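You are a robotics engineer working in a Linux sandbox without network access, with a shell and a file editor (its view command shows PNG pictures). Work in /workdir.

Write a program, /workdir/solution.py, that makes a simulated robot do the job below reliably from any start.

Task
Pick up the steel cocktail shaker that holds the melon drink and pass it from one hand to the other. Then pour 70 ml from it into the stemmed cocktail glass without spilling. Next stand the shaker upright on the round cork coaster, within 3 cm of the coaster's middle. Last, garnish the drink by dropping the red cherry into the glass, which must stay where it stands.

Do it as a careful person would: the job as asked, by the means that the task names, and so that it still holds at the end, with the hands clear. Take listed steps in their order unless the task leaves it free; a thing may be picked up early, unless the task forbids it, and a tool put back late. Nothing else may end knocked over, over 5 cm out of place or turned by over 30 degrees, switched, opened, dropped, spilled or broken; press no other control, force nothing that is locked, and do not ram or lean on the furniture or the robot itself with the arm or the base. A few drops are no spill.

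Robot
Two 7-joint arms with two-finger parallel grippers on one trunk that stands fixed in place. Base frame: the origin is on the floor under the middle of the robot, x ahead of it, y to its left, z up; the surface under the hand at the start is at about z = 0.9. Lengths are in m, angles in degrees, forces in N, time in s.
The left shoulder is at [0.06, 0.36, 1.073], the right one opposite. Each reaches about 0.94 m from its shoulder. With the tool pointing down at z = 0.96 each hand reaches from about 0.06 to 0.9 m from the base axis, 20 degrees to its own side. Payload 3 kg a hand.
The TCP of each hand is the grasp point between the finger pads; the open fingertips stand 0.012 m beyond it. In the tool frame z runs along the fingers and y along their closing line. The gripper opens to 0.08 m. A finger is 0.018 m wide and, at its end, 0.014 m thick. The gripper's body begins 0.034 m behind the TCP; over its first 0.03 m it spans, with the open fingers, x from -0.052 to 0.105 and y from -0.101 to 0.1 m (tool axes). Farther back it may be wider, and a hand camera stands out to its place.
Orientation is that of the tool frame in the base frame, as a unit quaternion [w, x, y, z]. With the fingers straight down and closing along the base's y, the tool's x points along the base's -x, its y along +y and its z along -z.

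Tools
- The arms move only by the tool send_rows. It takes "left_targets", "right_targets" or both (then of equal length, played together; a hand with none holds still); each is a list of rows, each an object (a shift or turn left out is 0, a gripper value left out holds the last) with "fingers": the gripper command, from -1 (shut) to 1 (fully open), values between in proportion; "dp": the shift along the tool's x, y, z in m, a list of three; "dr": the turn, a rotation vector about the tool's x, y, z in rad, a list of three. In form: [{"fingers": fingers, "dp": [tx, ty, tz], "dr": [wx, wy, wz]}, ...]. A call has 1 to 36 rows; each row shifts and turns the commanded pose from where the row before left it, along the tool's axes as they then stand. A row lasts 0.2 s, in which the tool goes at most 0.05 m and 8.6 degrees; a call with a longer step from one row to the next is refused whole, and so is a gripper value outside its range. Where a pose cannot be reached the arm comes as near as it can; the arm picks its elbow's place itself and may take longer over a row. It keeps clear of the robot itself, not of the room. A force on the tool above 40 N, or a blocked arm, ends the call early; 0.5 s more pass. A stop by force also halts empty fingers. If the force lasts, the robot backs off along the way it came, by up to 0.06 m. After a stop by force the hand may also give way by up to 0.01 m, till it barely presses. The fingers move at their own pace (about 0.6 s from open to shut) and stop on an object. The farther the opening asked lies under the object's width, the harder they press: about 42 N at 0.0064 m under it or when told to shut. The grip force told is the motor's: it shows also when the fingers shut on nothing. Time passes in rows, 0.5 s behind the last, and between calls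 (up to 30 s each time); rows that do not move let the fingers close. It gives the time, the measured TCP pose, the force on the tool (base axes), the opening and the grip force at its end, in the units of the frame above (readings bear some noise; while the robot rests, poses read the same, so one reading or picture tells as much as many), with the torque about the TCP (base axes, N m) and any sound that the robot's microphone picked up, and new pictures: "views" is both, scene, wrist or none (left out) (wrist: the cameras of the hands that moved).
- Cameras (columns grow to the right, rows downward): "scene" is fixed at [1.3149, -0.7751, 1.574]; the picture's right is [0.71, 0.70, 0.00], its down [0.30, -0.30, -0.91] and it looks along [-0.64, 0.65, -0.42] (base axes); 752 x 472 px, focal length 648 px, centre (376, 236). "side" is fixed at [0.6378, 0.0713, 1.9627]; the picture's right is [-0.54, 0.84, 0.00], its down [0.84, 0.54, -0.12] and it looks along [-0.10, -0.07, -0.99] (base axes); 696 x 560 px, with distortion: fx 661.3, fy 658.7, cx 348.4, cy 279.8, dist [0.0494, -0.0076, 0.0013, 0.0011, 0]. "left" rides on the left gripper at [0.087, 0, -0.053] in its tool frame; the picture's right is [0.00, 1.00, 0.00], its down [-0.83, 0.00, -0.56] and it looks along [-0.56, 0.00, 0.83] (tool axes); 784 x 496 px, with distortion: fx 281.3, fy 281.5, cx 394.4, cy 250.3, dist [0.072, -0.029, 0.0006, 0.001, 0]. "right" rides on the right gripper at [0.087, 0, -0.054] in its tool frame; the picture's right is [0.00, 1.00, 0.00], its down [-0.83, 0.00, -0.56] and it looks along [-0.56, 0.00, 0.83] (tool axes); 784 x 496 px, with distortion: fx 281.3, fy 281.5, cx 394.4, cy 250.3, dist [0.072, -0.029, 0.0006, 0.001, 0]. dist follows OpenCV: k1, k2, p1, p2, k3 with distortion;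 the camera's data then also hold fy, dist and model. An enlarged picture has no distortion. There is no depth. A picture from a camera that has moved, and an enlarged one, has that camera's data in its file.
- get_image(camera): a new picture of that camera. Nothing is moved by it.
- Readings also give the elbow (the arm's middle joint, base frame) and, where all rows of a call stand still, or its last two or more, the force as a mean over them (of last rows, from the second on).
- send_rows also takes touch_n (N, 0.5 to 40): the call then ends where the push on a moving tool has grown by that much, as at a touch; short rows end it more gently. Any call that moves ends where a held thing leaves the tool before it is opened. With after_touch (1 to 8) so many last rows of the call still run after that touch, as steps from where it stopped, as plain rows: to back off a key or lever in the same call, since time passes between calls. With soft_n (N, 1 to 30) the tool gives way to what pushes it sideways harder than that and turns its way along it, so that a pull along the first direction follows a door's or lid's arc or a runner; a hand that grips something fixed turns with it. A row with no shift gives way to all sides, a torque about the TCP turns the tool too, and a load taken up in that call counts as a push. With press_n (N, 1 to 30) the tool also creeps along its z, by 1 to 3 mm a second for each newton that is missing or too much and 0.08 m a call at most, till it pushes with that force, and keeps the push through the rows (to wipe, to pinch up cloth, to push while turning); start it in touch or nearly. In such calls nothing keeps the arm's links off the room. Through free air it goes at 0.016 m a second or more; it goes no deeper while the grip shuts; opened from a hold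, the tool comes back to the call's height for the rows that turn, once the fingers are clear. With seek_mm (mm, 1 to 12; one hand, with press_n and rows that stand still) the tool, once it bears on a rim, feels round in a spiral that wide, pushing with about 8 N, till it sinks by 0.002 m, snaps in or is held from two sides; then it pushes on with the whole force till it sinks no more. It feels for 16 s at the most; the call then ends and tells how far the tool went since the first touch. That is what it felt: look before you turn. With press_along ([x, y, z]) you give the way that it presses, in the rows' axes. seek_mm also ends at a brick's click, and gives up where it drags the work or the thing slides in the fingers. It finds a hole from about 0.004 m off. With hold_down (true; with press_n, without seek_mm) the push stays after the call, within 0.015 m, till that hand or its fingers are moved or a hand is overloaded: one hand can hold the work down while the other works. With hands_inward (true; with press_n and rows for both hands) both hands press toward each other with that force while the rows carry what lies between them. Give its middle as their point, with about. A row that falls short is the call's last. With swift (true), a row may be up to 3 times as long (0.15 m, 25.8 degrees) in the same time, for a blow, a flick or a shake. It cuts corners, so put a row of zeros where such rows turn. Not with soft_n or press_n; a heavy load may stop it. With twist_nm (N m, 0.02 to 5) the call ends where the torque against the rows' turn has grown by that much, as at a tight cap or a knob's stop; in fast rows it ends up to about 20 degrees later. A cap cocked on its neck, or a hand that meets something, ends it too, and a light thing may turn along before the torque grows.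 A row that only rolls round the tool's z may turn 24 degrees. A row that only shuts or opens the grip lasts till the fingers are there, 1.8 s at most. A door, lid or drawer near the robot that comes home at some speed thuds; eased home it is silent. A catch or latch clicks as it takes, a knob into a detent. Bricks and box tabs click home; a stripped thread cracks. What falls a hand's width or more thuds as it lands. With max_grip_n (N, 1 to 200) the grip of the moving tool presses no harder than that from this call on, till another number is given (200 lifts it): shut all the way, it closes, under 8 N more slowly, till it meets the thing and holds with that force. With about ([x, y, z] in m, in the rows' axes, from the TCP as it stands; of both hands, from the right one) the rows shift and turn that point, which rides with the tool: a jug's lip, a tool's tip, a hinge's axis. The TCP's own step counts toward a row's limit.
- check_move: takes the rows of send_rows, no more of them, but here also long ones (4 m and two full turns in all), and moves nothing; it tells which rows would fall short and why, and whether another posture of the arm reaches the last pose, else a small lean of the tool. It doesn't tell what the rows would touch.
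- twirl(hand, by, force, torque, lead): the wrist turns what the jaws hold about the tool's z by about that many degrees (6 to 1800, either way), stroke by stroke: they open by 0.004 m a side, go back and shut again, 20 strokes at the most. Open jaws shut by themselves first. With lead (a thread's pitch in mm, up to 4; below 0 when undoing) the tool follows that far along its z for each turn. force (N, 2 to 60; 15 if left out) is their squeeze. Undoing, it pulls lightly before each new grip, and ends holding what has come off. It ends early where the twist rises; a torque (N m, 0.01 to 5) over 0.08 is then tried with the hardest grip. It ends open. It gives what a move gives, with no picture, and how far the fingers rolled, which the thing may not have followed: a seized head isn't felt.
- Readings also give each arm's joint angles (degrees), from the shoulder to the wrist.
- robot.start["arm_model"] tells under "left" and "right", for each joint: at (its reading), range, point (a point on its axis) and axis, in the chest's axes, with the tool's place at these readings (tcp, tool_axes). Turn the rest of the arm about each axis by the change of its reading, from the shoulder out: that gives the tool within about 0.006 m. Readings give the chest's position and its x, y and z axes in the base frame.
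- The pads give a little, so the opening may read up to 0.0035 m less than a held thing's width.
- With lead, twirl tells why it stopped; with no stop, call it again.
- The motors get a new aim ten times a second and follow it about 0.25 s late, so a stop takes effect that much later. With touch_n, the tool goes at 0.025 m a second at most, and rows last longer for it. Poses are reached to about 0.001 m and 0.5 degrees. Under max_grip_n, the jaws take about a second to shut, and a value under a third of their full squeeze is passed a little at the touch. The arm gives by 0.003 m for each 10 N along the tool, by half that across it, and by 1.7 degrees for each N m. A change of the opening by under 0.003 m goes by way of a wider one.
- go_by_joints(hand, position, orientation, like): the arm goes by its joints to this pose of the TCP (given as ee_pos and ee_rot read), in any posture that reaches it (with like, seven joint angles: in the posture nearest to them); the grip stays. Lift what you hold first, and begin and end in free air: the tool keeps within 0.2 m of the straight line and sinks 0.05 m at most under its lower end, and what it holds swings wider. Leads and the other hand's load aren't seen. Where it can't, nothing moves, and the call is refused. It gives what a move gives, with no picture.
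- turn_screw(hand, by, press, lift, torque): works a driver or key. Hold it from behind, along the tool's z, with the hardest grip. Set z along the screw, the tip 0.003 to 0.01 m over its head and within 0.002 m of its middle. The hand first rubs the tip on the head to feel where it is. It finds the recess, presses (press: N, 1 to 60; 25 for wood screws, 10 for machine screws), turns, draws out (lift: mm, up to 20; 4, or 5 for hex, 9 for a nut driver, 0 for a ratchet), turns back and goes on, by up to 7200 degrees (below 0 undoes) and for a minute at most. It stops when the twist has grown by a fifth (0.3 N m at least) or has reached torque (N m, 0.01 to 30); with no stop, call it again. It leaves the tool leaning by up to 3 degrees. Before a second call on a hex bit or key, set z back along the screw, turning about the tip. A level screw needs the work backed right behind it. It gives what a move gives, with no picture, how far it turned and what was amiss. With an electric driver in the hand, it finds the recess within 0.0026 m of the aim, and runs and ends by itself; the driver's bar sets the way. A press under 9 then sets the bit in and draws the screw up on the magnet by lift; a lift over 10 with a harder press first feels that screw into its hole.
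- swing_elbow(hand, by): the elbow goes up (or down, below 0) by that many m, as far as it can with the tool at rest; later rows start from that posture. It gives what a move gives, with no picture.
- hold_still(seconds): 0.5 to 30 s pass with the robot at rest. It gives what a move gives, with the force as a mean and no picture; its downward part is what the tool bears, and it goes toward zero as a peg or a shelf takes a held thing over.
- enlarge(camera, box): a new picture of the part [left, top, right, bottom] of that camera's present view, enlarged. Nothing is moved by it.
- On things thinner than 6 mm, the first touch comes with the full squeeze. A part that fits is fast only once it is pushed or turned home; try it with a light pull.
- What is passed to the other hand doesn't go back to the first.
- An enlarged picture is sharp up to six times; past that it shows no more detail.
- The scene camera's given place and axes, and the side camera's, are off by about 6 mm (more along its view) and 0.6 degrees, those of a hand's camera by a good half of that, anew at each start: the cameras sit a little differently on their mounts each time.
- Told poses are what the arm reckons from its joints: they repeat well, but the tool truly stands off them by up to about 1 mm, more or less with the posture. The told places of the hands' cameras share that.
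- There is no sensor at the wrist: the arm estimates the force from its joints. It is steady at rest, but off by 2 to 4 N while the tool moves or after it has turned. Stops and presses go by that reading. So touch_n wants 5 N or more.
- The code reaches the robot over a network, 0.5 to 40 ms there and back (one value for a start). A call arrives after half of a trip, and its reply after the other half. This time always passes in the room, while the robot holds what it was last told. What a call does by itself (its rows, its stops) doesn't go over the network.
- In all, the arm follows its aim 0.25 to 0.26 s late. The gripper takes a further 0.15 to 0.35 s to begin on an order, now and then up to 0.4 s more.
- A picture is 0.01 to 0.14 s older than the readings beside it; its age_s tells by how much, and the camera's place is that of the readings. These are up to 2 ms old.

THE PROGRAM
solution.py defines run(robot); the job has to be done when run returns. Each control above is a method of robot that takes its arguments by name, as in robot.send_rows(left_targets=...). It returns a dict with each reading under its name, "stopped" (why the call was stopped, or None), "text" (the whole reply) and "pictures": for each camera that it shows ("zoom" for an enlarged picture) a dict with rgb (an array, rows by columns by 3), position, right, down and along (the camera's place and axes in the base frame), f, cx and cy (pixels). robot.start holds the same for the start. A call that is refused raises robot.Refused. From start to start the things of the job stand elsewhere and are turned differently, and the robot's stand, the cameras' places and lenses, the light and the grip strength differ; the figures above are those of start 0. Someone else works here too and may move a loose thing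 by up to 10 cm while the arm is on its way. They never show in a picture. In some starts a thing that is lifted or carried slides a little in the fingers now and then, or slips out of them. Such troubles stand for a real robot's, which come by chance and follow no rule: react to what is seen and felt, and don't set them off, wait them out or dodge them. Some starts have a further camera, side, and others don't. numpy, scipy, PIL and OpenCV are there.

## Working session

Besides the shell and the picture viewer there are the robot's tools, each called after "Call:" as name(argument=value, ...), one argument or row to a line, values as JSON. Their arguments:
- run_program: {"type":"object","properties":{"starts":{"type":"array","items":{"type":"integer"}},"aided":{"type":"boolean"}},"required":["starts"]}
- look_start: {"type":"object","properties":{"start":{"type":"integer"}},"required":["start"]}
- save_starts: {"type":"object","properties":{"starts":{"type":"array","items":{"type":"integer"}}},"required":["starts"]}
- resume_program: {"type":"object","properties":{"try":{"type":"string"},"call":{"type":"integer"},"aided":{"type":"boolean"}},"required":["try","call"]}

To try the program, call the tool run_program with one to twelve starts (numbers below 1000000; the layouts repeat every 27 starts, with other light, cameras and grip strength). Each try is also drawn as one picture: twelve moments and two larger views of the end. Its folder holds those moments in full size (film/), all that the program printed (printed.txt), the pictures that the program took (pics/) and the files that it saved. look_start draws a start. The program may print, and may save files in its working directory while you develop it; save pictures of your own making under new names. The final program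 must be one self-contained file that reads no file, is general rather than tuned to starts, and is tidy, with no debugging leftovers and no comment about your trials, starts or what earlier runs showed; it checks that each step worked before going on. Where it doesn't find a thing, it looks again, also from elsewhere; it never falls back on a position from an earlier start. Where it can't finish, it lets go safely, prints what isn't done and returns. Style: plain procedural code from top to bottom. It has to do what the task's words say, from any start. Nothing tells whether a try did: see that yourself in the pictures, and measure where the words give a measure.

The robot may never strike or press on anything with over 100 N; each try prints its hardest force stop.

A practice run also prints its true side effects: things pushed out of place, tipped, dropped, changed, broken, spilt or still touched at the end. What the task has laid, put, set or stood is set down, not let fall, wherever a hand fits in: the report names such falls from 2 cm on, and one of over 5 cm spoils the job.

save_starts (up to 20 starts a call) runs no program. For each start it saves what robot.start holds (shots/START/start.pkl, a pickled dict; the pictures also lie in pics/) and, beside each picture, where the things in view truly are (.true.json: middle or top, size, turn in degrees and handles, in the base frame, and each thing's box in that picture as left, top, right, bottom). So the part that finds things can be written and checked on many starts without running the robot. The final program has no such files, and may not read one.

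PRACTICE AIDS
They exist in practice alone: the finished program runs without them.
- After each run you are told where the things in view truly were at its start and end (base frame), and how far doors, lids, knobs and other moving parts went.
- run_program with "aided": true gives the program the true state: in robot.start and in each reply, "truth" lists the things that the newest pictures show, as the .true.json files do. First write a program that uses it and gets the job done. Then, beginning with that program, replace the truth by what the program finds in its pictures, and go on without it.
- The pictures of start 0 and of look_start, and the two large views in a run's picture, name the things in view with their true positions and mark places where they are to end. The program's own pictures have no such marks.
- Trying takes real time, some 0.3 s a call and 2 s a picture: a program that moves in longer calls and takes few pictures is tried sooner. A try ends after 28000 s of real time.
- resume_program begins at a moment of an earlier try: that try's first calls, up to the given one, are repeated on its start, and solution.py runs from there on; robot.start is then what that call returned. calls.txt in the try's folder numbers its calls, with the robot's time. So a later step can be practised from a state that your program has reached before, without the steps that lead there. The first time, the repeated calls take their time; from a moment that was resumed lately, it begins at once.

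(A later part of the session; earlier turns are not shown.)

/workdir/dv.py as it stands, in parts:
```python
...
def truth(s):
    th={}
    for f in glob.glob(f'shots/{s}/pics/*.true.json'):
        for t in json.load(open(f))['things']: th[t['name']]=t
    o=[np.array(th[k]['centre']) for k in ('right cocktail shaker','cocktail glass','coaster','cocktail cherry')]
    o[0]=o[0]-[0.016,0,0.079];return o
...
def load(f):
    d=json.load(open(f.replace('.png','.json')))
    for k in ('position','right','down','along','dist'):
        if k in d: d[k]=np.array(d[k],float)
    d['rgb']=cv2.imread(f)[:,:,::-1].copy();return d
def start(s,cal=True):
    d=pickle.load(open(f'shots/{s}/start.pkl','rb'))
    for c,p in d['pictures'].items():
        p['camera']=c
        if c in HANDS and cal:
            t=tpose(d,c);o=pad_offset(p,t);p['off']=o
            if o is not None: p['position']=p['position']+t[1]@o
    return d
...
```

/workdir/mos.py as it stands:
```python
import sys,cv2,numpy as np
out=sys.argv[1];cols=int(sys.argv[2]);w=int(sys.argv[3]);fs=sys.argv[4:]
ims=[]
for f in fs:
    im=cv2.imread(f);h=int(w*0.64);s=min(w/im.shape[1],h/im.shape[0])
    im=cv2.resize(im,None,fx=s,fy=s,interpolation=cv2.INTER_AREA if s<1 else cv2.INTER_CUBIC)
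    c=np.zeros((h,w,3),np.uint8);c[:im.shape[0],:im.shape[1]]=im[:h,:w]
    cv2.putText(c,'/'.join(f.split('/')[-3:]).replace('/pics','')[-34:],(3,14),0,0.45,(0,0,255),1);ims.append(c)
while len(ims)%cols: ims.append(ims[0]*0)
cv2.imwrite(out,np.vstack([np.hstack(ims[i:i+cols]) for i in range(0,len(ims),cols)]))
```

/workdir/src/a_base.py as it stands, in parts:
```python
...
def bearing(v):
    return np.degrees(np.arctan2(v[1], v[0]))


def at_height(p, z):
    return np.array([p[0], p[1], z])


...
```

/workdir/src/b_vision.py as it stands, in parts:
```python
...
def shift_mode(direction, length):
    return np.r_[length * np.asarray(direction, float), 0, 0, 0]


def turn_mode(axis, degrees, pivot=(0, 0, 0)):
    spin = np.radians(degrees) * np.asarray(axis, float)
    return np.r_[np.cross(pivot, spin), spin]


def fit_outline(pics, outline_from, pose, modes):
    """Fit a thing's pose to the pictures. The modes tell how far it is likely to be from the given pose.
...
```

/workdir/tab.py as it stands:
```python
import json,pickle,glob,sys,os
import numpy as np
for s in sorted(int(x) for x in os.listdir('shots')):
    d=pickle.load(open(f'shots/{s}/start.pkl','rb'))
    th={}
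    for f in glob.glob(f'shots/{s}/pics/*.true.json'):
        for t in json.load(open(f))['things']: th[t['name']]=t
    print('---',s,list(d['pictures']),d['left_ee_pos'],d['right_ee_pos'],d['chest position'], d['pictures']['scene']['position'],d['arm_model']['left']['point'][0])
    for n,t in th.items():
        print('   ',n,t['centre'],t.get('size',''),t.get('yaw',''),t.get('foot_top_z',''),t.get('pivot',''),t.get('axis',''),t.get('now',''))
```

```bash
cd /workdir; cat body.py; ls runs/*; python3 - <<'E'
import pickle
d=pickle.load(open('shots/0/start.pkl','rb'))
print(d.keys())
import pprint
pprint.pprint(d['arm_model'],width=200,compact=True)
print({k:v for k,v in d.items() if k not in('pictures','arm_model','text')})
print({k:(v if k!='rgb' else v.shape) for k,v in d['pictures']['left'].items()})
E
python3 tab.py | head -40
```

```text
def run(robot):
    r=note(robot.hold_still(seconds=0.5))
    G=np.array([0.772,0.073,0.97]);GB=np.array([G[0],G[1],1.03])
    ST['right']=pour_pose(G,255,-130,74)
    pic=robot.get_image(camera='left')['pictures']['left']
    u=proj(pic,GB)[0];box=[int(u[0]-90),int(u[1]-57),int(u[0]+90),int(u[1]+57)];print(box)
    for th,waits in ((80,(4,)),(82,(1,2,4,8)),(83,(6,)),(84,(6,)),(85,(6,)),(86,(6,)),(87,(6,))):
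        path(robot,'right',[pour_pose(G,255,-130,th)],w=1,tag=f'TH {th}')
        for w in waits:
            r=robot.hold_still(seconds=w)
            z=robot.enlarge(camera='left',box=box);print(r['clock']);tr(z,('right cocktail shaker',))
    path(robot,'right',[pour_pose(G,255,-130,th) for th in range(80,-1,-5)],w=5)
    z=robot.enlarge(camera='left',box=box)
    p,R=pour_pose(G,255,-130,0);mv(robot,'right',p+[-0.1,-0.2,-0.1],R)
    z=robot.enlarge(camera='left',box=box)
runs/003_start12:
calls.txt
film
film.png
pics
printed.txt
solution.py

runs/004_start12:
calls.txt
film
film.png
pics
printed.txt
solution.py

runs/005_start0:
calls.txt
film
film.png
pics
printed.txt
solution.py

runs/006_start0:
calls.txt
film
film.png
pics
printed.txt
solution.py

runs/007_start0:
calls.txt
film
film.png
pics
printed.txt
solution.py
dict_keys(['stopped', 'text', 'clock', 'left_ee_pos', 'left_ee_rot', 'left_contact_force', 'left_wrist_torque', 'left_grip_width', 'left_grip_force', 'left_joint angles', 'left_elbow', 'right_ee_pos', 'right_ee_rot', 'right_contact_force', 'right_wrist_torque', 'right_grip_width', 'right_grip_force', 'right_joint angles', 'right_elbow', 'chest position', 'chest axes', 'pictures', 'arm_model'])
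{'left': {'at': [7.48, -23.79, 4.21, 105.07, 1.73, 98.65, 11.55],
          'axis': [[0.0, 0.0, -1.0], [0.1301, 0.9915, 0.0], [0.3999, -0.0525, -0.9151], [0.1963, 0.9801, 0.0296], [-0.9685, 0.1985, -0.1505], [0.2009, 0.9796, -0.0003], [-0.0001, 0.0003, 1.0]],
          'point': [[0.06, 0.36, 0.0], [0.06, 0.36, 0.0], [-0.0664, 0.3766, 0.2892], [0.0075, 0.3608, 0.3223], [0.3667, 0.2846, 0.4617], [0.3667, 0.2846, 0.4617], [0.4529, 0.2669, 0.3547]],
          'range': [[-164.0, 164.0], [-99.0, 99.0], [-164.0, 164.0], [6.0, 174.0], [-164.0, 164.0], [-33.0, 179.0], [-209.0, 119.0]],
          'slides': [False, False, False, False, False, False, False],
          'tcp': [0.453, 0.2669, 0.2547],
          'tool_axes': [[-1.0, 0.0007, -0.0001], [0.0007, 1.0, -0.0003], [0.0001, -0.0003, -1.0]]},
 'right': {'at': [20.78, -1.32, 5.63, 79.18, 0.12, 102.12, 26.45],
           'axis': [[0.0, 0.0, 1.0], [-0.3548, 0.9349, 0.0], [-0.0216, -0.0082, 0.9997], [-0.4448, 0.8957, -0.0023], [0.8754, 0.4352, 0.2102], [-0.4451, 0.8955, -0.0003], [0.0004, -0.0001, -1.0]],
           'point': [[0.06, -0.36, 0.0], [0.06, -0.36, 0.0], [0.0532, -0.3626, 0.3159], [0.127, -0.3259, 0.3178], [0.4476, -0.1663, 0.4792], [0.4476, -0.1663, 0.4792], [0.5264, -0.1272, 0.3722]],
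           'range': [[-164.0, 164.0], [-99.0, 99.0], [-164.0, 164.0], [6.0, 174.0], [-164.0, 164.0], [-33.0, 179.0], [-209.0, 119.0]],
           'slides': [False, False, False, False, False, False, False],
           'tcp': [0.5265, -0.1272, 0.2722],
           'tool_axes': [[-1.0, 0.0003, -0.0004], [0.0003, 1.0, -0.0001], [0.0004, -0.0001, -1.0]]}}
{'stopped': None, 'clock': 0.0, 'left_ee_pos': [0.4531, 0.2668, 1.3276], 'left_ee_rot': [0.0, 0.001, 1.0, 0.0], 'left_contact_force': [0.0, 0.0, 0.0], 'left_wrist_torque': [0.0, 0.0, 0.0], 'left_grip_width': 0.08, 'left_grip_force': 0.0, 'left_joint angles': [7.5, -23.8, 4.2, 105.1, 1.7, 98.6, 11.5], 'left_elbow': [0.0079, 0.3609, 1.3949], 'right_ee_pos': [0.5264, -0.1273, 1.3451], 'right_ee_rot': [0.0, 0.0, 1.0, 0.0], 'right_contact_force': [0.0, 0.0, 0.0], 'right_wrist_torque': [0.0, 0.0, 0.0], 'right_grip_width': 0.08, 'right_grip_force': 0.1, 'right_joint angles': [20.8, -1.3, 5.6, 79.2, 0.1, 102.1, 26.4], 'right_elbow': [0.127, -0.3261, 1.391], 'chest position': [-0.0002, 0.0001, 1.0729], 'chest axes': [[1.0, -0.0002, 0.0], [0.0002, 1.0, 0.0], [0.0, 0.0, 1.0]]}
{'position': array([0.3659, 0.2663, 1.3808]), 'right': array([ 6.e-04,  1.e+00, -1.e-04]), 'down': array([ 8.265e-01, -5.000e-04,  5.630e-01]), 'along': array([ 5.630e-01, -5.000e-04, -8.265e-01]), 'f': 281.3, 'cx': 394.4, 'cy': 250.3, 'fy': 281.5, 'dist': array([ 0.072 , -0.029 ,  0.0006,  0.001 ,  0.    ]), 'model': 'radial', 'age_s': 0.112, 'rgb': (496, 784, 3)}
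--- 0 ['scene', 'right', 'left', 'side'] [0.4531, 0.2668, 1.3276] [0.5264, -0.1273, 1.3451] [-0.0002, 0.0001, 1.0729] [ 1.3149 -0.7751  1.574 ] [0.06, 0.36, 0.0]
    right cocktail shaker [0.682, 0.238, 0.979] [0.068, 0.1, 0.158] -90.0 [0.9, 1.058]   
    cocktail glass [0.772, 0.073, 0.97] [0.103, 0.1, 0.14] -81.0 [0.9, 1.04]   
    coaster [0.638, -0.175, 0.903] [0.1, 0.1, 0.006] 19.0 [0.9, 0.906]   
    cocktail cherry [0.55, 0.15, 0.91] [0.022, 0.022, 0.02] -37.0 [0.898, 0.921]   
    right cocktail shaker strainer [0.697, 0.201, 1.105]    [0.693, 0.206, 1.058] [0.77, 0.64, 0.0] 102.0
    right cocktail shaker lid [0.703, 0.282, 1.099]    [0.693, 0.27, 1.058] [-0.77, 0.64, 0.0] 102.1
--- 1 ['scene', 'right', 'left', 'side'] [0.5029, 0.1319, 1.3114] [0.4967, -0.3098, 1.3424] [0.0001, 0.0001, 1.0731] [ 0.9156 -0.7375  1.374 ] [0.06, 0.36, 0.0]
    right cocktail shaker [0.749, 0.199, 0.979] [0.068, 0.1, 0.158] -90.0 [0.9, 1.058]   
    cocktail glass [0.763, -0.106, 0.97] [0.103, 0.1, 0.14] 139.0 [0.9, 1.04]   
    coaster [0.582, -0.23, 0.903] [0.1, 0.1, 0.006] -128.0 [0.9, 0.906]   
    cocktail cherry [0.648, -0.047, 0.91] [0.022, 0.022, 0.02] -3.0 [0.898, 0.921]   
    right cocktail shaker strainer [0.764, 0.162, 1.105]    [0.76, 0.167, 1.058] [0.77, 0.64, 0.0] 102.0
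    right cocktail shaker lid [0.77, 0.243, 1.099]    [0.76, 0.231, 1.058] [-0.77, 0.64, 0.0] 102.1
--- 2 ['scene', 'right', 'left', 'side'] [0.4868, 0.2866, 1.3426] [0.5426, -0.0755, 1.2995] [0.0001, 0.0, 1.073] [ 0.9731 -0.7043  1.5264] [0.06, 0.36, 0.0]
    right cocktail shaker [0.652, 0.413, 0.979] [0.068, 0.1, 0.158] -90.0 [0.9, 1.058]   
    cocktail glass [0.84, 0.114, 0.97] [0.103, 0.1, 0.14] -100.0 [0.9, 1.04]   
    coaster [0.853, -0.189, 0.903] [0.1, 0.1, 0.006] -111.0 [0.9, 0.906]   
    cocktail cherry [0.763, 0.317, 0.91] [0.022, 0.022, 0.02] 48.0 [0.898, 0.921]   
    right cocktail shaker strainer [0.667, 0.376, 1.105]    [0.663, 0.381, 1.058] [0.77, 0.64, 0.0] 102.0
    right cocktail shaker lid [0.673, 0.457, 1.099]    [0.663, 0.445, 1.058] [-0.77, 0.64, 0.0] 102.1
--- 3 ['scene', 'right', 'left', 'side'] [0.4919, 0.1963, 1.3502] [0.4862, -0.2599, 1.3281] [0.0001, 0.0, 1.0729] [ 1.1301 -0.7597  1.3867] [0.06, 0.36, 0.0]
    right cocktail shaker [0.531, 0.358, 0.979] [0.068, 0.1, 0.158] -90.0 [0.9, 1.058]   
    cocktail glass [0.67, -0.003, 0.97] [0.103, 0.1, 0.14] -37.0 [0.9, 1.04]   
    coaster [0.694, -0.377, 0.903] [0.1, 0.1, 0.006] 116.0 [0.9, 0.906]   
    cocktail cherry [0.531, 0.033, 0.91] [0.022, 0.022, 0.02] -47.0 [0.898, 0.921]   
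    right cocktail shaker strainer [0.546, 0.321, 1.105]    [0.542, 0.326, 1.058] [0.77, 0.64, 0.0] 102.0
    right cocktail shaker lid [0.552, 0.402, 1.099]    [0.542, 0.39, 1.058] [-0.77, 0.64, 0.0] 102.1
    lime wedge [0.591, -0.35, 0.909] [0.048, 0.021, 0.018] -90.0 [0.9, 0.918]   
--- 4 ['scene', 'right', 'left', 'side'] [0.5252, 0.2671, 1.3534] [0.459, -0.1572, 1.3365] [0.0003, 0.0, 1.073] [ 0.9348 -0.6469  1.4236] [0.06, 0.36, 0.0]
    right cocktail shaker [0.712, 0.21, 0.979] [0.068, 0.1, 0.158] -90.0 [0.9, 1.058]   
    cocktail glass [0.841, 0.056, 0.97] [0.103, 0.1, 0.14] 24.0 [0.9, 1.04]   
    coaster [0.684, -0.051, 0.903] [0.1, 0.1, 0.006] 98.0 [0.9, 0.906]   
    cocktail cherry [0.728, 0.086, 0.91] [0.022, 0.022, 0.02] 60.0 [0.898, 0.921]   
    right cocktail shaker lid [0.733, 0.254, 1.099]    [0.723, 0.242, 1.058] [-0.77, 0.64, 0.0] 102.1
    right cocktail shaker strainer [0.727, 0.173, 1.105]    [0.723, 0.178, 1.058] [0.77, 0.64, 0.0] 102.0
--- 5 ['scene', 'right', 'left', 'side'] [0.5012, 0.4464, 1.381] [0.4779, -0.0847, 1.3599] [0.0, -0.0, 1.073] [ 0.3634 -0.688   1.3303] [0.06, 0.36, 0.0]
    right cocktail shaker [0.548, 0.464, 0.979] [0.068, 0.1, 0.158] -90.0 [0.9, 1.058]   
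    cocktail glass [0.7, 0.155, 0.97] [0.103, 0.1, 0.14] -103.0 [0.9, 1.04]   
    coaster [0.616, -0.132, 0.903] [0.1, 0.1, 0.006] 177.0 [0.9, 0.906]   Traceback (most recent call last):
  File "/workdir/tab.py", line 10, in <module>
    print('   ',n,t['centre'],t.get('size',''),t.get('yaw',''),t.get('foot_top_z',''),t.get('pivot',''),t.get('axis',''),t.get('now',''))
    ~~~~~^^^^^^^^^^^^^^^^^^^^^^^^^^^^^^^^^^^^^^^^^^^^^^^^^^^^^^^^^^^^^^^^^^^^^^^^^^^^^^^^^^^^^^^^^^^^^^^^^^^^^^^^^^^^^^^^^^^^^^^^^^^^^^^^
BrokenPipeError: [Errno 32] Broken pipe
```

View /workdir/start0/pics/000_scene.png

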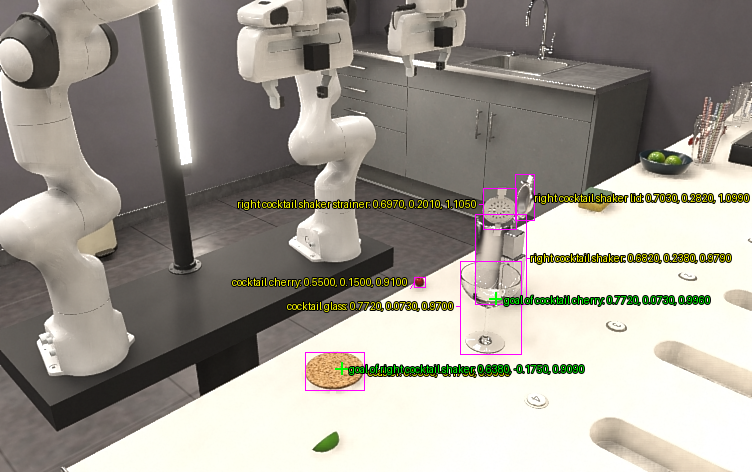

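```bash
cd /workdir; cat t5.py; for r in 003_start12 004_start12 005_start0; do echo $r; ls runs/$r/pics | grep png | tr '\n' ' '; echo; done; cat runs/005_start0/calls.txt | cut -c1-150 | head -60; cat runs/005_start0/solution.py | sed -n '/^def run/,$p'
```

```text
exec(open('dv.py').read())
for s in range(27):
    d=start(s);S,G,C,Ch=truth(s);pics=[p for c,p in d['pictures'].items() if c!='side'];t=time.time()
    o=[]
    for f,T in ((search_shaker,S),(search_glass,G)):
        r=f(pics);o.append(' '.join(f'{apart(p,T)*1000:4.0f}:{sc:.2f}' for p,sc in r))
    print(s,*o,f'{time.time()-t:.1f}s',sep=' | ')
003_start12
000_left.png 000_right.png 000_scene.png 000_side.png 001_zoom.png 002_zoom.png 003_zoom.png 004_zoom.png 005_zoom.png 007_left.png 008_zoom.png 011_left.png 012_zoom.png 014_left.png 015_zoom.png 018_left.png 019_zoom.png 021_left.png 022_zoom.png 
004_start12
000_left.png 000_right.png 000_scene.png 000_side.png 002_left.png 004_left.png 004_scene.png 007_left.png 007_scene.png 010_left.png 010_scene.png 012_right.png 012_scene.png 013_right.png 013_scene.png 016_left.png 016_scene.png 018_left.png 018_scene.png 019_scene.png 020_zoom.png 023_scene.png 024_zoom.png 
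005_start0
000_left.png 000_right.png 000_scene.png 000_side.png 002_left.png 003_zoom.png 010_left.png 012_left.png 015_right.png 016_right.png 027_right.png 027_scene.png 028_left.png 029_zoom.png 032_left.png 033_zoom.png 037_left.png 038_zoom.png 042_left.png 043_zoom.png 046_left.png 047_zoom.png 051_left.png 052_zoom.png 056_left.png 057_zoom.png 
1 2.8 s send_rows
2 2.8 s get_image
3 2.9 s enlarge
4 6.7 s go_by_joints
5 8.6 s send_rows
6 10.4 s send_rows
7 12.0 s send_rows
8 13.1 s send_rows
9 14.7 s send_rows
10 17.9 s send_rows
11 20.6 s go_by_joints
12 21.7 s send_rows
13 23.6 s send_rows
14 25.3 s send_rows
15 26.4 s send_rows
16 28.3 s send_rows
17 29.9 s send_rows
18 33.2 s send_rows
19 36.5 s go_by_joints
20 37.8 s send_rows
21 41.9 s send_rows
22 42.0 s get_image
23 42.0 s enlarge
24 43.4 s send_rows
25 45.4 s hold_still
26 45.4 s get_image
27 45.5 s enlarge
28 47.0 s send_rows
29 49.1 s hold_still
30 49.1 s get_image
31 49.1 s enlarge
32 50.5 s send_rows
33 52.5 s hold_still
34 52.5 s get_image
35 52.6 s enlarge
36 54.1 s send_rows
37 56.1 s hold_still
38 56.2 s get_image
39 56.2 s enlarge
40 57.6 s send_rows
41 59.6 s hold_still
42 59.6 s get_image
43 59.7 s enlarge
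44 61.2 s send_rows
45 63.2 s hold_still
46 63.3 s get_image
47 63.3 s enlarge
def run(robot):
    r=note(robot.start)
    T={t['name']:t for t in r['truth']}
    S=np.array(T['right cocktail shaker']['centre'])-[0.016,0,0.079];G=np.array(T['cocktail glass']['centre'])
    AL,AR=arm_of(r,'left'),arm_of(r,'right')
    def campose(c,az,pitch):
        R=toolR(az,pitch,180);return c-R@np.array([0.087,0,-0.053]),R
    p,R=campose(S+[-0.03,0,0.32],0,100)
    mv(robot,'left',p,R);zoom(robot,'left',S+UP*0.12,0.06)
    R=toolR(-30,3);p=S+[0,0,0.085]-R[:,2]*0.002
    q,e=ik(AL,p-R[:,2]*0.1+UP*0.2,R,np.radians([-40,40,40,110,110,50,40]));print(np.degrees(q),e)
    gj(robot,'left',p-R[:,2]*0.1+UP*0.2,R,q)
    mv(robot,'left',p-R[:,2]*0.07,R)
    mv(robot,'left',p,R,v=0.012,tag='at')
    grip(robot,'left',-1)
    tr(mv(robot,'left',p+UP*0.02,R,v=0.01,views='wrist',tag='lift'))
    mv(robot,'left',p+UP*0.16,R)
    S2=np.array([0.5,0.0,1.06]);R=toolR(-105,3);p=S2+[0,0,0.085]-R[:,2]*0.002
    tr(mv(robot,'left',p,R,views='wrist',tag='hand'))
    RR=toolR(105,0);pr=S2+[0,0,0.118]-RR[:,2]*0.046
    q,e=ik(AR,pr-RR[:,2]*0.08,RR,np.radians([-42,24,22,98,54,94,56]));print(np.degrees(q),e)
    gj(robot,'right',pr-RR[:,2]*0.08,RR,q)
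    grip(robot,'right',0.5,views='wrist')
    tr(mv(robot,'right',pr,RR,v=0.012,views='wrist'))
    grip(robot,'right',-1)
    grip(robot,'left',1)
    mv(robot,'left',p-R[:,2]*0.1,R,v=0.015)
    mv(robot,'left',p-R[:,2]*0.2+UP*0.1,R)
    az=-25;c=np.array([G[0]-0.25*np.cos(np.radians(az)),G[1]-0.25*np.sin(np.radians(az)),1.09])
    p,R=campose(c,az,55)
    q,e=ik(AL,p+UP*0.1,R,np.radians([10,0,0,110,0,70,0]));print(np.degrees(q),e)
    path(robot,'right',[pour_pose(G,255,-130,0)])
    gj(robot,'left',p+UP*0.1,R,q);mv(robot,'left',p,R)
    GB=np.array([G[0],G[1],1.03])
    tr(path(robot,'right',[pour_pose(G,255,-130,th) for th in range(5,51,5)],w=5,views='both'))
    tr(zoom(robot,'left',GB,0.08))
    for th in range(54,75,4):
        tr(path(robot,'right',[pour_pose(G,255,-130,th)],w=1,tag=f'TH {th}'))
        robot.hold_still(seconds=1.5)
        z=zoom(robot,'left',GB,0.08);tr(z,('right cocktail shaker','cocktail glass','right cocktail shaker lid','right cocktail shaker strainer'))
```

```bash
cd /workdir; cat > t6.py <<'E'
exec(open('dv.py').read())
X,Y,Z=np.eye(3)
rng=np.random.default_rng(1)
for s in range(27):
    d=start(s);S,G,C,Ch=truth(s);t=time.time();o=[]
    for cams in (['left'],['right'],['left','right']):
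        pics=[d['pictures'][c] for c in cams]
        g=S+np.r_[rng.normal(0,0.006,2),0]
        p,sup=fit_outline(pics,shaker_outline,(g,np.eye(3)),[shift_mode(X,0.01),shift_mode(Y,0.01),turn_mode(Z,20)])
        o.append(f'{(p[0]-S)[0]*1000:5.1f} {(p[0]-S)[1]*1000:5.1f} {bearing(p[1][:,0]):5.1f} {sup:.2f}')
    for cams in (['left'],['right']):
        pics=[d['pictures'][c] for c in cams]
        g=at_height(G,GLASS_TOP)+np.r_[rng.normal(0,0.006,2),0]
        p,sup=fit_outline(pics,glass_outline,(g,np.eye(3)),[shift_mode(X,0.01),shift_mode(Y,0.01)])
        o.append(f'{(p[0]-G)[0]*1000:5.1f} {(p[0]-G)[1]*1000:5.1f} {sup:.2f}')
    print(f'{s:2}',*o,f'{time.time()-t:.1f}s',sep=' | ')
E
python3 t6.py
```

```text
 0 |   1.4  -1.1   1.4 0.60 |  -1.3   0.7  -0.8 0.69 |  -0.6   0.8  -0.2 0.64 |  -8.9   4.3 0.35 |  -0.3  -1.6 0.81 | 1.0s
 1 |   2.3  -3.5   1.4 0.62 |  -0.8  -1.4   1.6 0.64 |  -0.4  -2.5   1.1 0.65 |  -1.7  -5.0 0.80 |   2.6  -1.9 0.70 | 0.9s
 2 |   2.4   1.7  -0.8 0.65 |   2.3  -1.5  11.1 0.50 |   2.3   1.4   0.1 0.60 |   1.8   1.7 0.65 | -11.4  -4.0 0.42 | 0.9s
 3 |  -2.5  -1.9  -1.3 0.70 |   6.2  14.8 -15.5 0.00 |  -2.3  -1.7  -1.1 0.35 |  -0.1  -1.9 0.78 |  -1.3  -1.6 0.85 | 0.9s
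 4 |   0.6  -0.4   1.0 0.59 |  -3.1  -0.3  -0.4 0.68 |  -1.6   0.4   0.2 0.63 |   0.7  -2.6 0.78 |  16.1  34.7 0.18 | 0.9s
 5 |  -3.4  -0.1  -1.9 0.69 |   3.3   8.6  -9.1 0.68 |  -1.2  -0.3  -1.0 0.66 |  -5.9   2.3 0.81 |  -1.2  -4.6 0.73 | 0.9s
 6 |  -0.3   0.3   0.1 0.64 |  -2.4  -8.4   0.3 0.66 |   0.4  -0.3  -1.1 0.61 |  -1.4   0.5 0.82 | -15.2 -11.1 0.45 | 0.9s
 7 |   2.1  -2.5   0.5 0.68 |  -0.3  -1.4  -1.4 0.66 |   0.4  -2.0  -0.0 0.68 |  -0.6  -3.4 0.85 |  -1.6  -4.8 0.78 | 0.8s
 8 |   0.3  -0.2   1.2 0.64 |   1.7   5.3  -0.3 0.72 |  -0.3   2.4  -0.9 0.67 |   1.0   1.0 0.85 |   0.2   1.5 0.75 | 0.9s
 9 |   1.6   0.3  -0.6 0.69 |  -3.4  -3.8   0.3 0.65 |  -0.4  -0.6  -0.2 0.67 |  -1.6  -0.3 0.84 |  -1.7  -3.6 0.72 | 0.9s
10 |  -0.5   0.2   1.1 0.63 |   6.0  -1.7  -1.6 0.58 |   5.8  -1.6   0.2 0.57 |   0.3   0.2 0.80 |   7.3  -2.0 0.70 | 0.9s
11 |  -0.7  -0.3  -1.1 0.66 |   0.3  -4.4   6.1 0.58 |  -1.3  -0.2  -1.3 0.65 |  -3.8   0.8 0.84 |  -0.0  -3.9 0.85 | 0.9s
12 |  -0.6  -0.3   1.1 0.63 |  -0.9   1.8  -0.4 0.69 |  -1.1   0.5   0.3 0.66 |  -0.4   1.1 0.87 |   0.8  -0.2 0.78 | 0.8s
13 |   2.3  -2.7   2.3 0.62 |  -3.4  -2.0  -0.6 0.61 |  -1.1  -1.7   1.1 0.61 |   2.8  -4.2 0.76 | -32.6   0.1 0.13 | 0.8s
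14 |   1.4   2.5   0.1 0.65 |  -5.6  -0.5   6.5 0.60 |   0.4   1.8   1.9 0.61 |   1.1   5.0 0.77 | -16.4  -3.4 0.28 | 0.9s
15 |   1.1   2.4   0.7 0.63 |   3.0   3.5  -1.4 0.67 |   2.5   2.9  -0.4 0.64 |   1.1   0.6 0.78 |  -1.4   0.2 0.70 | 0.9s
16 |   0.4   0.2  -0.4 0.76 |  -1.2  -1.8  -2.3 0.69 |   0.2  -0.1  -1.5 0.71 |   1.9   1.9 0.73 |  -2.2  -6.2 0.73 | 0.8s
17 |   0.5   0.5   0.1 0.63 |  -6.1   5.0   0.6 0.63 |  -1.5   1.1   0.4 0.57 | -19.1   7.9 0.16 |  -0.6   3.2 0.69 | 0.9s
18 |   0.9  -0.1   1.0 0.44 |   6.5   0.9   0.1 0.67 |   5.7   0.1   0.8 0.54 |  -1.8   3.3 0.56 |   1.1  -2.9 0.83 | 0.9s
19 |  -0.6   4.1   0.2 0.62 |  -5.7   4.6  -2.2 0.65 |  -3.0   3.8   1.0 0.62 |  -4.0   9.1 0.73 |  -0.6   1.7 0.65 | 0.8s
20 |  -4.9   0.5   0.7 0.62 |  -4.3  -3.3   0.3 0.70 |  -3.4  -1.4   0.7 0.65 | -18.4  30.2 0.07 |  -4.2  -3.6 0.81 | 0.8s
21 |  -0.1  -1.1   1.8 0.56 |   0.3  -1.8  -0.1 0.66 |   0.4  -1.3   0.3 0.60 | -31.5 -15.2 0.31 |   0.7  -4.5 0.55 | 0.8s
22 |   2.3   1.4   0.5 0.65 |   5.4   6.8  -8.2 0.74 |   3.1   1.5   0.6 0.67 |   0.7   1.1 0.81 |  -0.5  -7.0 0.71 | 0.8s
23 |  -4.1   1.0   0.6 0.59 |  -1.6  -1.1  -1.1 0.66 |  -1.5  -0.2  -0.3 0.62 | -11.2   3.7 0.66 |  -0.5  -3.5 0.73 | 0.9s
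24 |   1.4  -1.5   1.3 0.59 |  -0.4  -2.6  -0.8 0.65 |   0.9  -1.5   0.0 0.62 |  -1.2  -4.3 0.54 |  -9.7  -0.8 0.51 | 0.9s
25 |  -0.4   1.8  -0.6 0.68 |  -0.6   0.6   6.3 0.58 |  -0.7   1.8  -0.2 0.68 |  -2.5   0.8 0.85 |   1.3   1.1 0.78 | 1.0s
26 |  -1.9   2.5   1.7 0.60 |   0.8  -0.6  -1.5 0.68 |   1.2   0.8  -1.1 0.60 |   1.2   2.8 0.87 |  -0.1  -2.3 0.87 | 0.9s
```

```bash
cd /workdir; R=runs/005_start0/pics; python3 mos.py tmp/m.png 2 600 $R/010_left.png $R/012_left.png $R/015_right.png $R/016_right.png $R/027_right.png $R/057_zoom.png; grep -v TRUE runs/005_start0/printed.txt | cut -c1-140 | head -70
```

```text
 t 0.0 stop None
    left [0.4531, 0.2668, 1.3276] q [7.5, -23.8, 4.2, 105.1, 1.7, 98.6, 11.5] F [0.0, 0.0, 0.0] T [0.0, 0.0, 0.0] w 0.08 0.0
    right [0.5264, -0.1273, 1.3451] q [20.8, -1.3, 5.6, 79.2, 0.1, 102.1, 26.4] F [0.0, 0.0, 0.0] T [0.0, 0.0, 0.0] w 0.08 0.1
 t 2.8 stop None
    left [0.7125, 0.2386, 1.1624] q [7.2, 28.5, 4.0, 63.5, 0.0, 97.0, 10.9] F [-4.1, 5.2, 17.9] T [-0.3, -0.2, 0.07] w 0.08 0.7
    right [0.5259, -0.1273, 1.3457] q [20.8, -1.4, 5.6, 79.2, 0.1, 102.1, 26.5] F [-0.1, -0.3, -0.2] T [-0.08, 0.23, 0.1] w 0.08 0.1
    text: ["left joints allow a turn about the tool's z of: [230.0, -110.0]"]
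[-20.6764 -27.2447  21.6113 147.0358 132.4753  44.8149  47.3097] 1.9659310628540794e-13
 t 6.7 stop None
    left [0.5781, 0.289, 1.1902] q [-18.8, -26.8, 20.0, 146.9, 132.8, 44.2, 46.3] F [-0.1, 0.0, -2.3] T [-0.77, 0.07, 0.13] w 0.08 0.1
    right [0.5264, -0.1271, 1.3453] q [20.8, -1.3, 5.6, 79.2, 0.1, 102.1, 26.5] F [0.2, -1.3, -0.9] T [-0.11, 0.18, -0.01] w 0.08 0.0
 t 8.6 stop None
    left [0.6039, 0.2742, 0.989] q [-20.5, 3.9, 21.1, 147.9, 146.5, 62.1, 13.8] F [-0.3, 0.8, -0.9] T [-0.84, 0.13, -0.01] w 0.08 0.1
    right [0.5262, -0.1273, 1.3455] q [20.8, -1.4, 5.6, 79.2, 0.1, 102.1, 26.5] F [0.9, -1.3, -0.1] T [0.06, 0.3, 0.28] w 0.08 0.0
    text: ["left joints allow a turn about the tool's z of: [220.0, -100.0]"]
at t 10.4 stop None
    left [0.6645, 0.2385, 0.9857] q [-17.0, 13.4, 22.5, 135.5, 150.0, 56.2, 10.8] F [0.4, 1.4, -1.8] T [-0.94, 0.07, -0.16] w 0.08 0.0
    right [0.5263, -0.1271, 1.3454] q [20.8, -1.3, 5.6, 79.2, 0.1, 102.1, 26.5] F [0.7, -0.5, -0.6] T [-0.13, 0.3, 0.11] w 0.08 0.1
    text: ["left joints allow a turn about the tool's z of: [220.0, -110.0]"]
grip t 12.0 stop None
    left [0.6646, 0.2387, 0.9857] q [-17.1, 13.4, 22.4, 135.5, 149.6, 56.4, 11.1] F [-0.7, -0.3, -1.6] T [-0.85, 0.07, -0.16] w 0.0671 41.5
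    right [0.5264, -0.1272, 1.3453] q [20.8, -1.3, 5.6, 79.2, 0.1, 102.1, 26.4] F [0.4, -0.2, -0.9] T [-0.17, 0.25, 0.16] w 0.08 0.0
    text: ["left joints allow a turn about the tool's z of: [220.0, -110.0]"]
lift t 13.1 stop None
    left [0.6648, 0.2385, 1.0049] q [-17.0, 10.5, 22.8, 135.6, 149.6, 54.2, 13.4] F [-0.3, 0.5, -7.2] T [-0.81, 0.33, -0.1] w 0.0672 41.4
    right [0.5267, -0.1269, 1.3452] q [20.8, -1.3, 5.6, 79.2, 0.1, 102.1, 26.4] F [-0.4, -0.2, -1.1] T [-0.09, 0.2, 0.11] w 0.08 0.0
    text: ["left joints allow a turn about the tool's z of: [220.0, -110.0]"]
 t 14.7 stop None
    left [0.6642, 0.2386, 1.1453] q [-15.6, -5.8, 23.2, 131.9, 143.4, 40.2, 30.7] F [-0.1, 0.4, -8.0] T [-0.91, 0.3, 0.07] w 0.0672 41.5
    right [0.5268, -0.1269, 1.3452] q [20.8, -1.3, 5.6, 79.2, 0.1, 102.1, 26.4] F [0.2, 0.1, -0.3] T [-0.07, 0.06, 0.16] w 0.08 0.1
    text: ["left joints allow a turn about the tool's z of: [240.0, -90.0]"]
hand t 17.9 stop None
    left [0.5008, 0.0017, 1.146] q [-6.6, 3.0, 25.6, 125.5, 88.9, 84.0, 51.9] F [-0.8, 0.7, -6.0] T [-0.5, 0.55, 0.14] w 0.0671 42.1
    right [0.5265, -0.1273, 1.3453] q [20.8, -1.3, 5.6, 79.2, 0.1, 102.1, 26.5] F [0.1, 0.0, -0.3] T [-0.1, 0.16, 0.18] w 0.08 0.1
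    text: ["left joints allow a turn about the tool's z of: [260.0, -60.0]"]
[-34.1201   3.359   37.3507 122.7074  81.4561  98.4608  54.2011] 8.264543857917536e-16
 t 20.6 stop None
    left [0.5009, 0.002, 1.1461] q [-6.6, 3.1, 25.6, 125.5, 88.9, 84.1, 51.9] F [0.7, 0.7, -5.4] T [-0.42, 0.42, 0.12] w 0.0662 37.7
    right [0.5324, -0.1216, 1.1783] q [-26.3, 3.0, 29.3, 122.7, 81.7, 99.0, 54.1] F [1.6, -3.3, 1.0] T [-0.37, 0.26, 0.23] w 0.08 0.1
grip t 21.7 stop None
    left [0.5011, 0.0022, 1.146] q [-6.6, 3.1, 25.6, 125.5, 88.9, 84.1, 51.9] F [1.2, 1.0, -5.4] T [-0.4, 0.37, 0.09] w 0.0662 37.8
    right [0.5326, -0.1215, 1.1783] q [-26.3, 3.0, 29.3, 122.7, 81.7, 99.0, 54.1] F [1.3, -3.0, 0.6] T [-0.32, 0.2, 0.21] w 0.06 0.1
    text: ["right joints allow a turn about the tool's z of: [60.0, -260.0]"]
 t 23.6 stop None
    left [0.5022, 0.0037, 1.1464] q [-6.7, 3.1, 25.5, 125.5, 89.1, 84.4, 51.9] F [2.5, 2.9, -5.1] T [-0.57, 0.39, 0.09] w 0.0662 37.5
    right [0.5118, -0.0452, 1.1776] q [-20.8, 1.2, 33.5, 124.9, 87.9, 91.6, 54.0] F [1.6, -5.9, -1.1] T [-0.17, 0.23, 0.49] w 0.0602 0.9
    text: ["right joints allow a turn about the tool's z of: [60.0, -260.0]"]
grip t 25.3 stop None
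    left [0.5004, 0.0024, 1.1444] q [-6.6, 3.5, 25.5, 125.3, 88.4, 84.7, 52.5] F [-0.3, 2.6, -8.5] T [-0.34, 0.68, -0.39] w 0.067 41.0
    right [0.5125, -0.0454, 1.1787] q [-20.8, 1.4, 33.4, 124.6, 87.9, 91.8, 53.5] F [4.2, -5.4, 3.9] T [-0.23, -0.27, 0.52] w 0.0367 42.6
    text: ["right joints allow a turn about the tool's z of: [60.0, -260.0]"]
grip t 26.4 stop None
    left [0.501, 0.0016, 1.1458] q [-6.6, 3.2, 25.6, 125.4, 88.8, 84.2, 51.9] F [0.9, 0.9, -0.3] T [-0.57, 0.23, 0.08] w 0.08 0.0
    right [0.5118, -0.0446, 1.1767] q [-20.7, 1.0, 33.5, 125.1, 88.2, 91.2, 54.2] F [2.1, -3.4, 0.7] T [-0.45, 0.31, 0.42] w 0.0361 42.3
    text: ["left joints allow a turn about the tool's z of: [260.0, -60.0]"]
 t 28.3 stop None
    left [0.5267, 0.0983, 1.1506] q [-12.7, 3.4, 19.0, 124.2, 81.2, 94.4, 52.2] F [-0.7, 1.8, 0.1] T [-0.62, 0.28, 0.26] w 0.08 0.1
    right [0.5119, -0.0448, 1.1769] q [-20.7, 1.0, 33.5, 125.1, 88.2, 91.2, 54.2] F [2.0, -3.4, 1.0] T [-0.43, 0.24, 0.4] w 0.036 42.1
    text: ["left joints allow a turn about the tool's z of: [260.0, -60.0]"]
 t 29.9 stop None
    left [0.5525, 0.1941, 1.2565] q [-18.7, 1.0, 12.5, 112.8, 77.6, 107.9, 63.8] F [-1.1, 1.2, -0.8] T [-0.71, 0.26, 0.25] w 0.08 0.0
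    right [0.512, -0.0448, 1.1769] q [-20.7, 1.0, 33.5, 125.1, 88.2, 91.2, 54.2] F [1.7, -3.2, 0.9] T [-0.2, 0.29, 0.44] w 0.036 42.1
    text: ["left joints allow a turn about the tool's z of: [270.0, -50.0]"]
[ 15.8227  -6.7949   5.0304 120.7081   5.5597  31.2367  -7.8429] 1.9950530067354054e-15
 t 33.2 stop None
    left [0.5526, 0.1942, 1.2563] q [-18.7, 1.1, 12.5, 112.8, 77.7, 108.0, 63.7] F [0.1, 1.8, -1.3] T [-0.82, 0.4, 0.17] w 0.08 0.0
    right [0.7873, -0.0103, 1.1776] q [-8.5, 36.3, 34.8, 81.5, 87.4, 49.7, 62.1] F [2.0, -2.5, 0.6] T [-0.47, 0.24, 0.38] w 0.036 42.3
    text: ["right joints allow a turn about the tool's z of: [50.0, -270.0]"]
 t 36.5 stop None
    left [0.6382, 0.1356, 1.196] q [13.9, -6.7, 6.9, 120.6, 6.3, 31.4, -8.4] F [1.9, 0.2, -0.5] T [0.27, 0.1, -0.21] w 0.08 0.1
```

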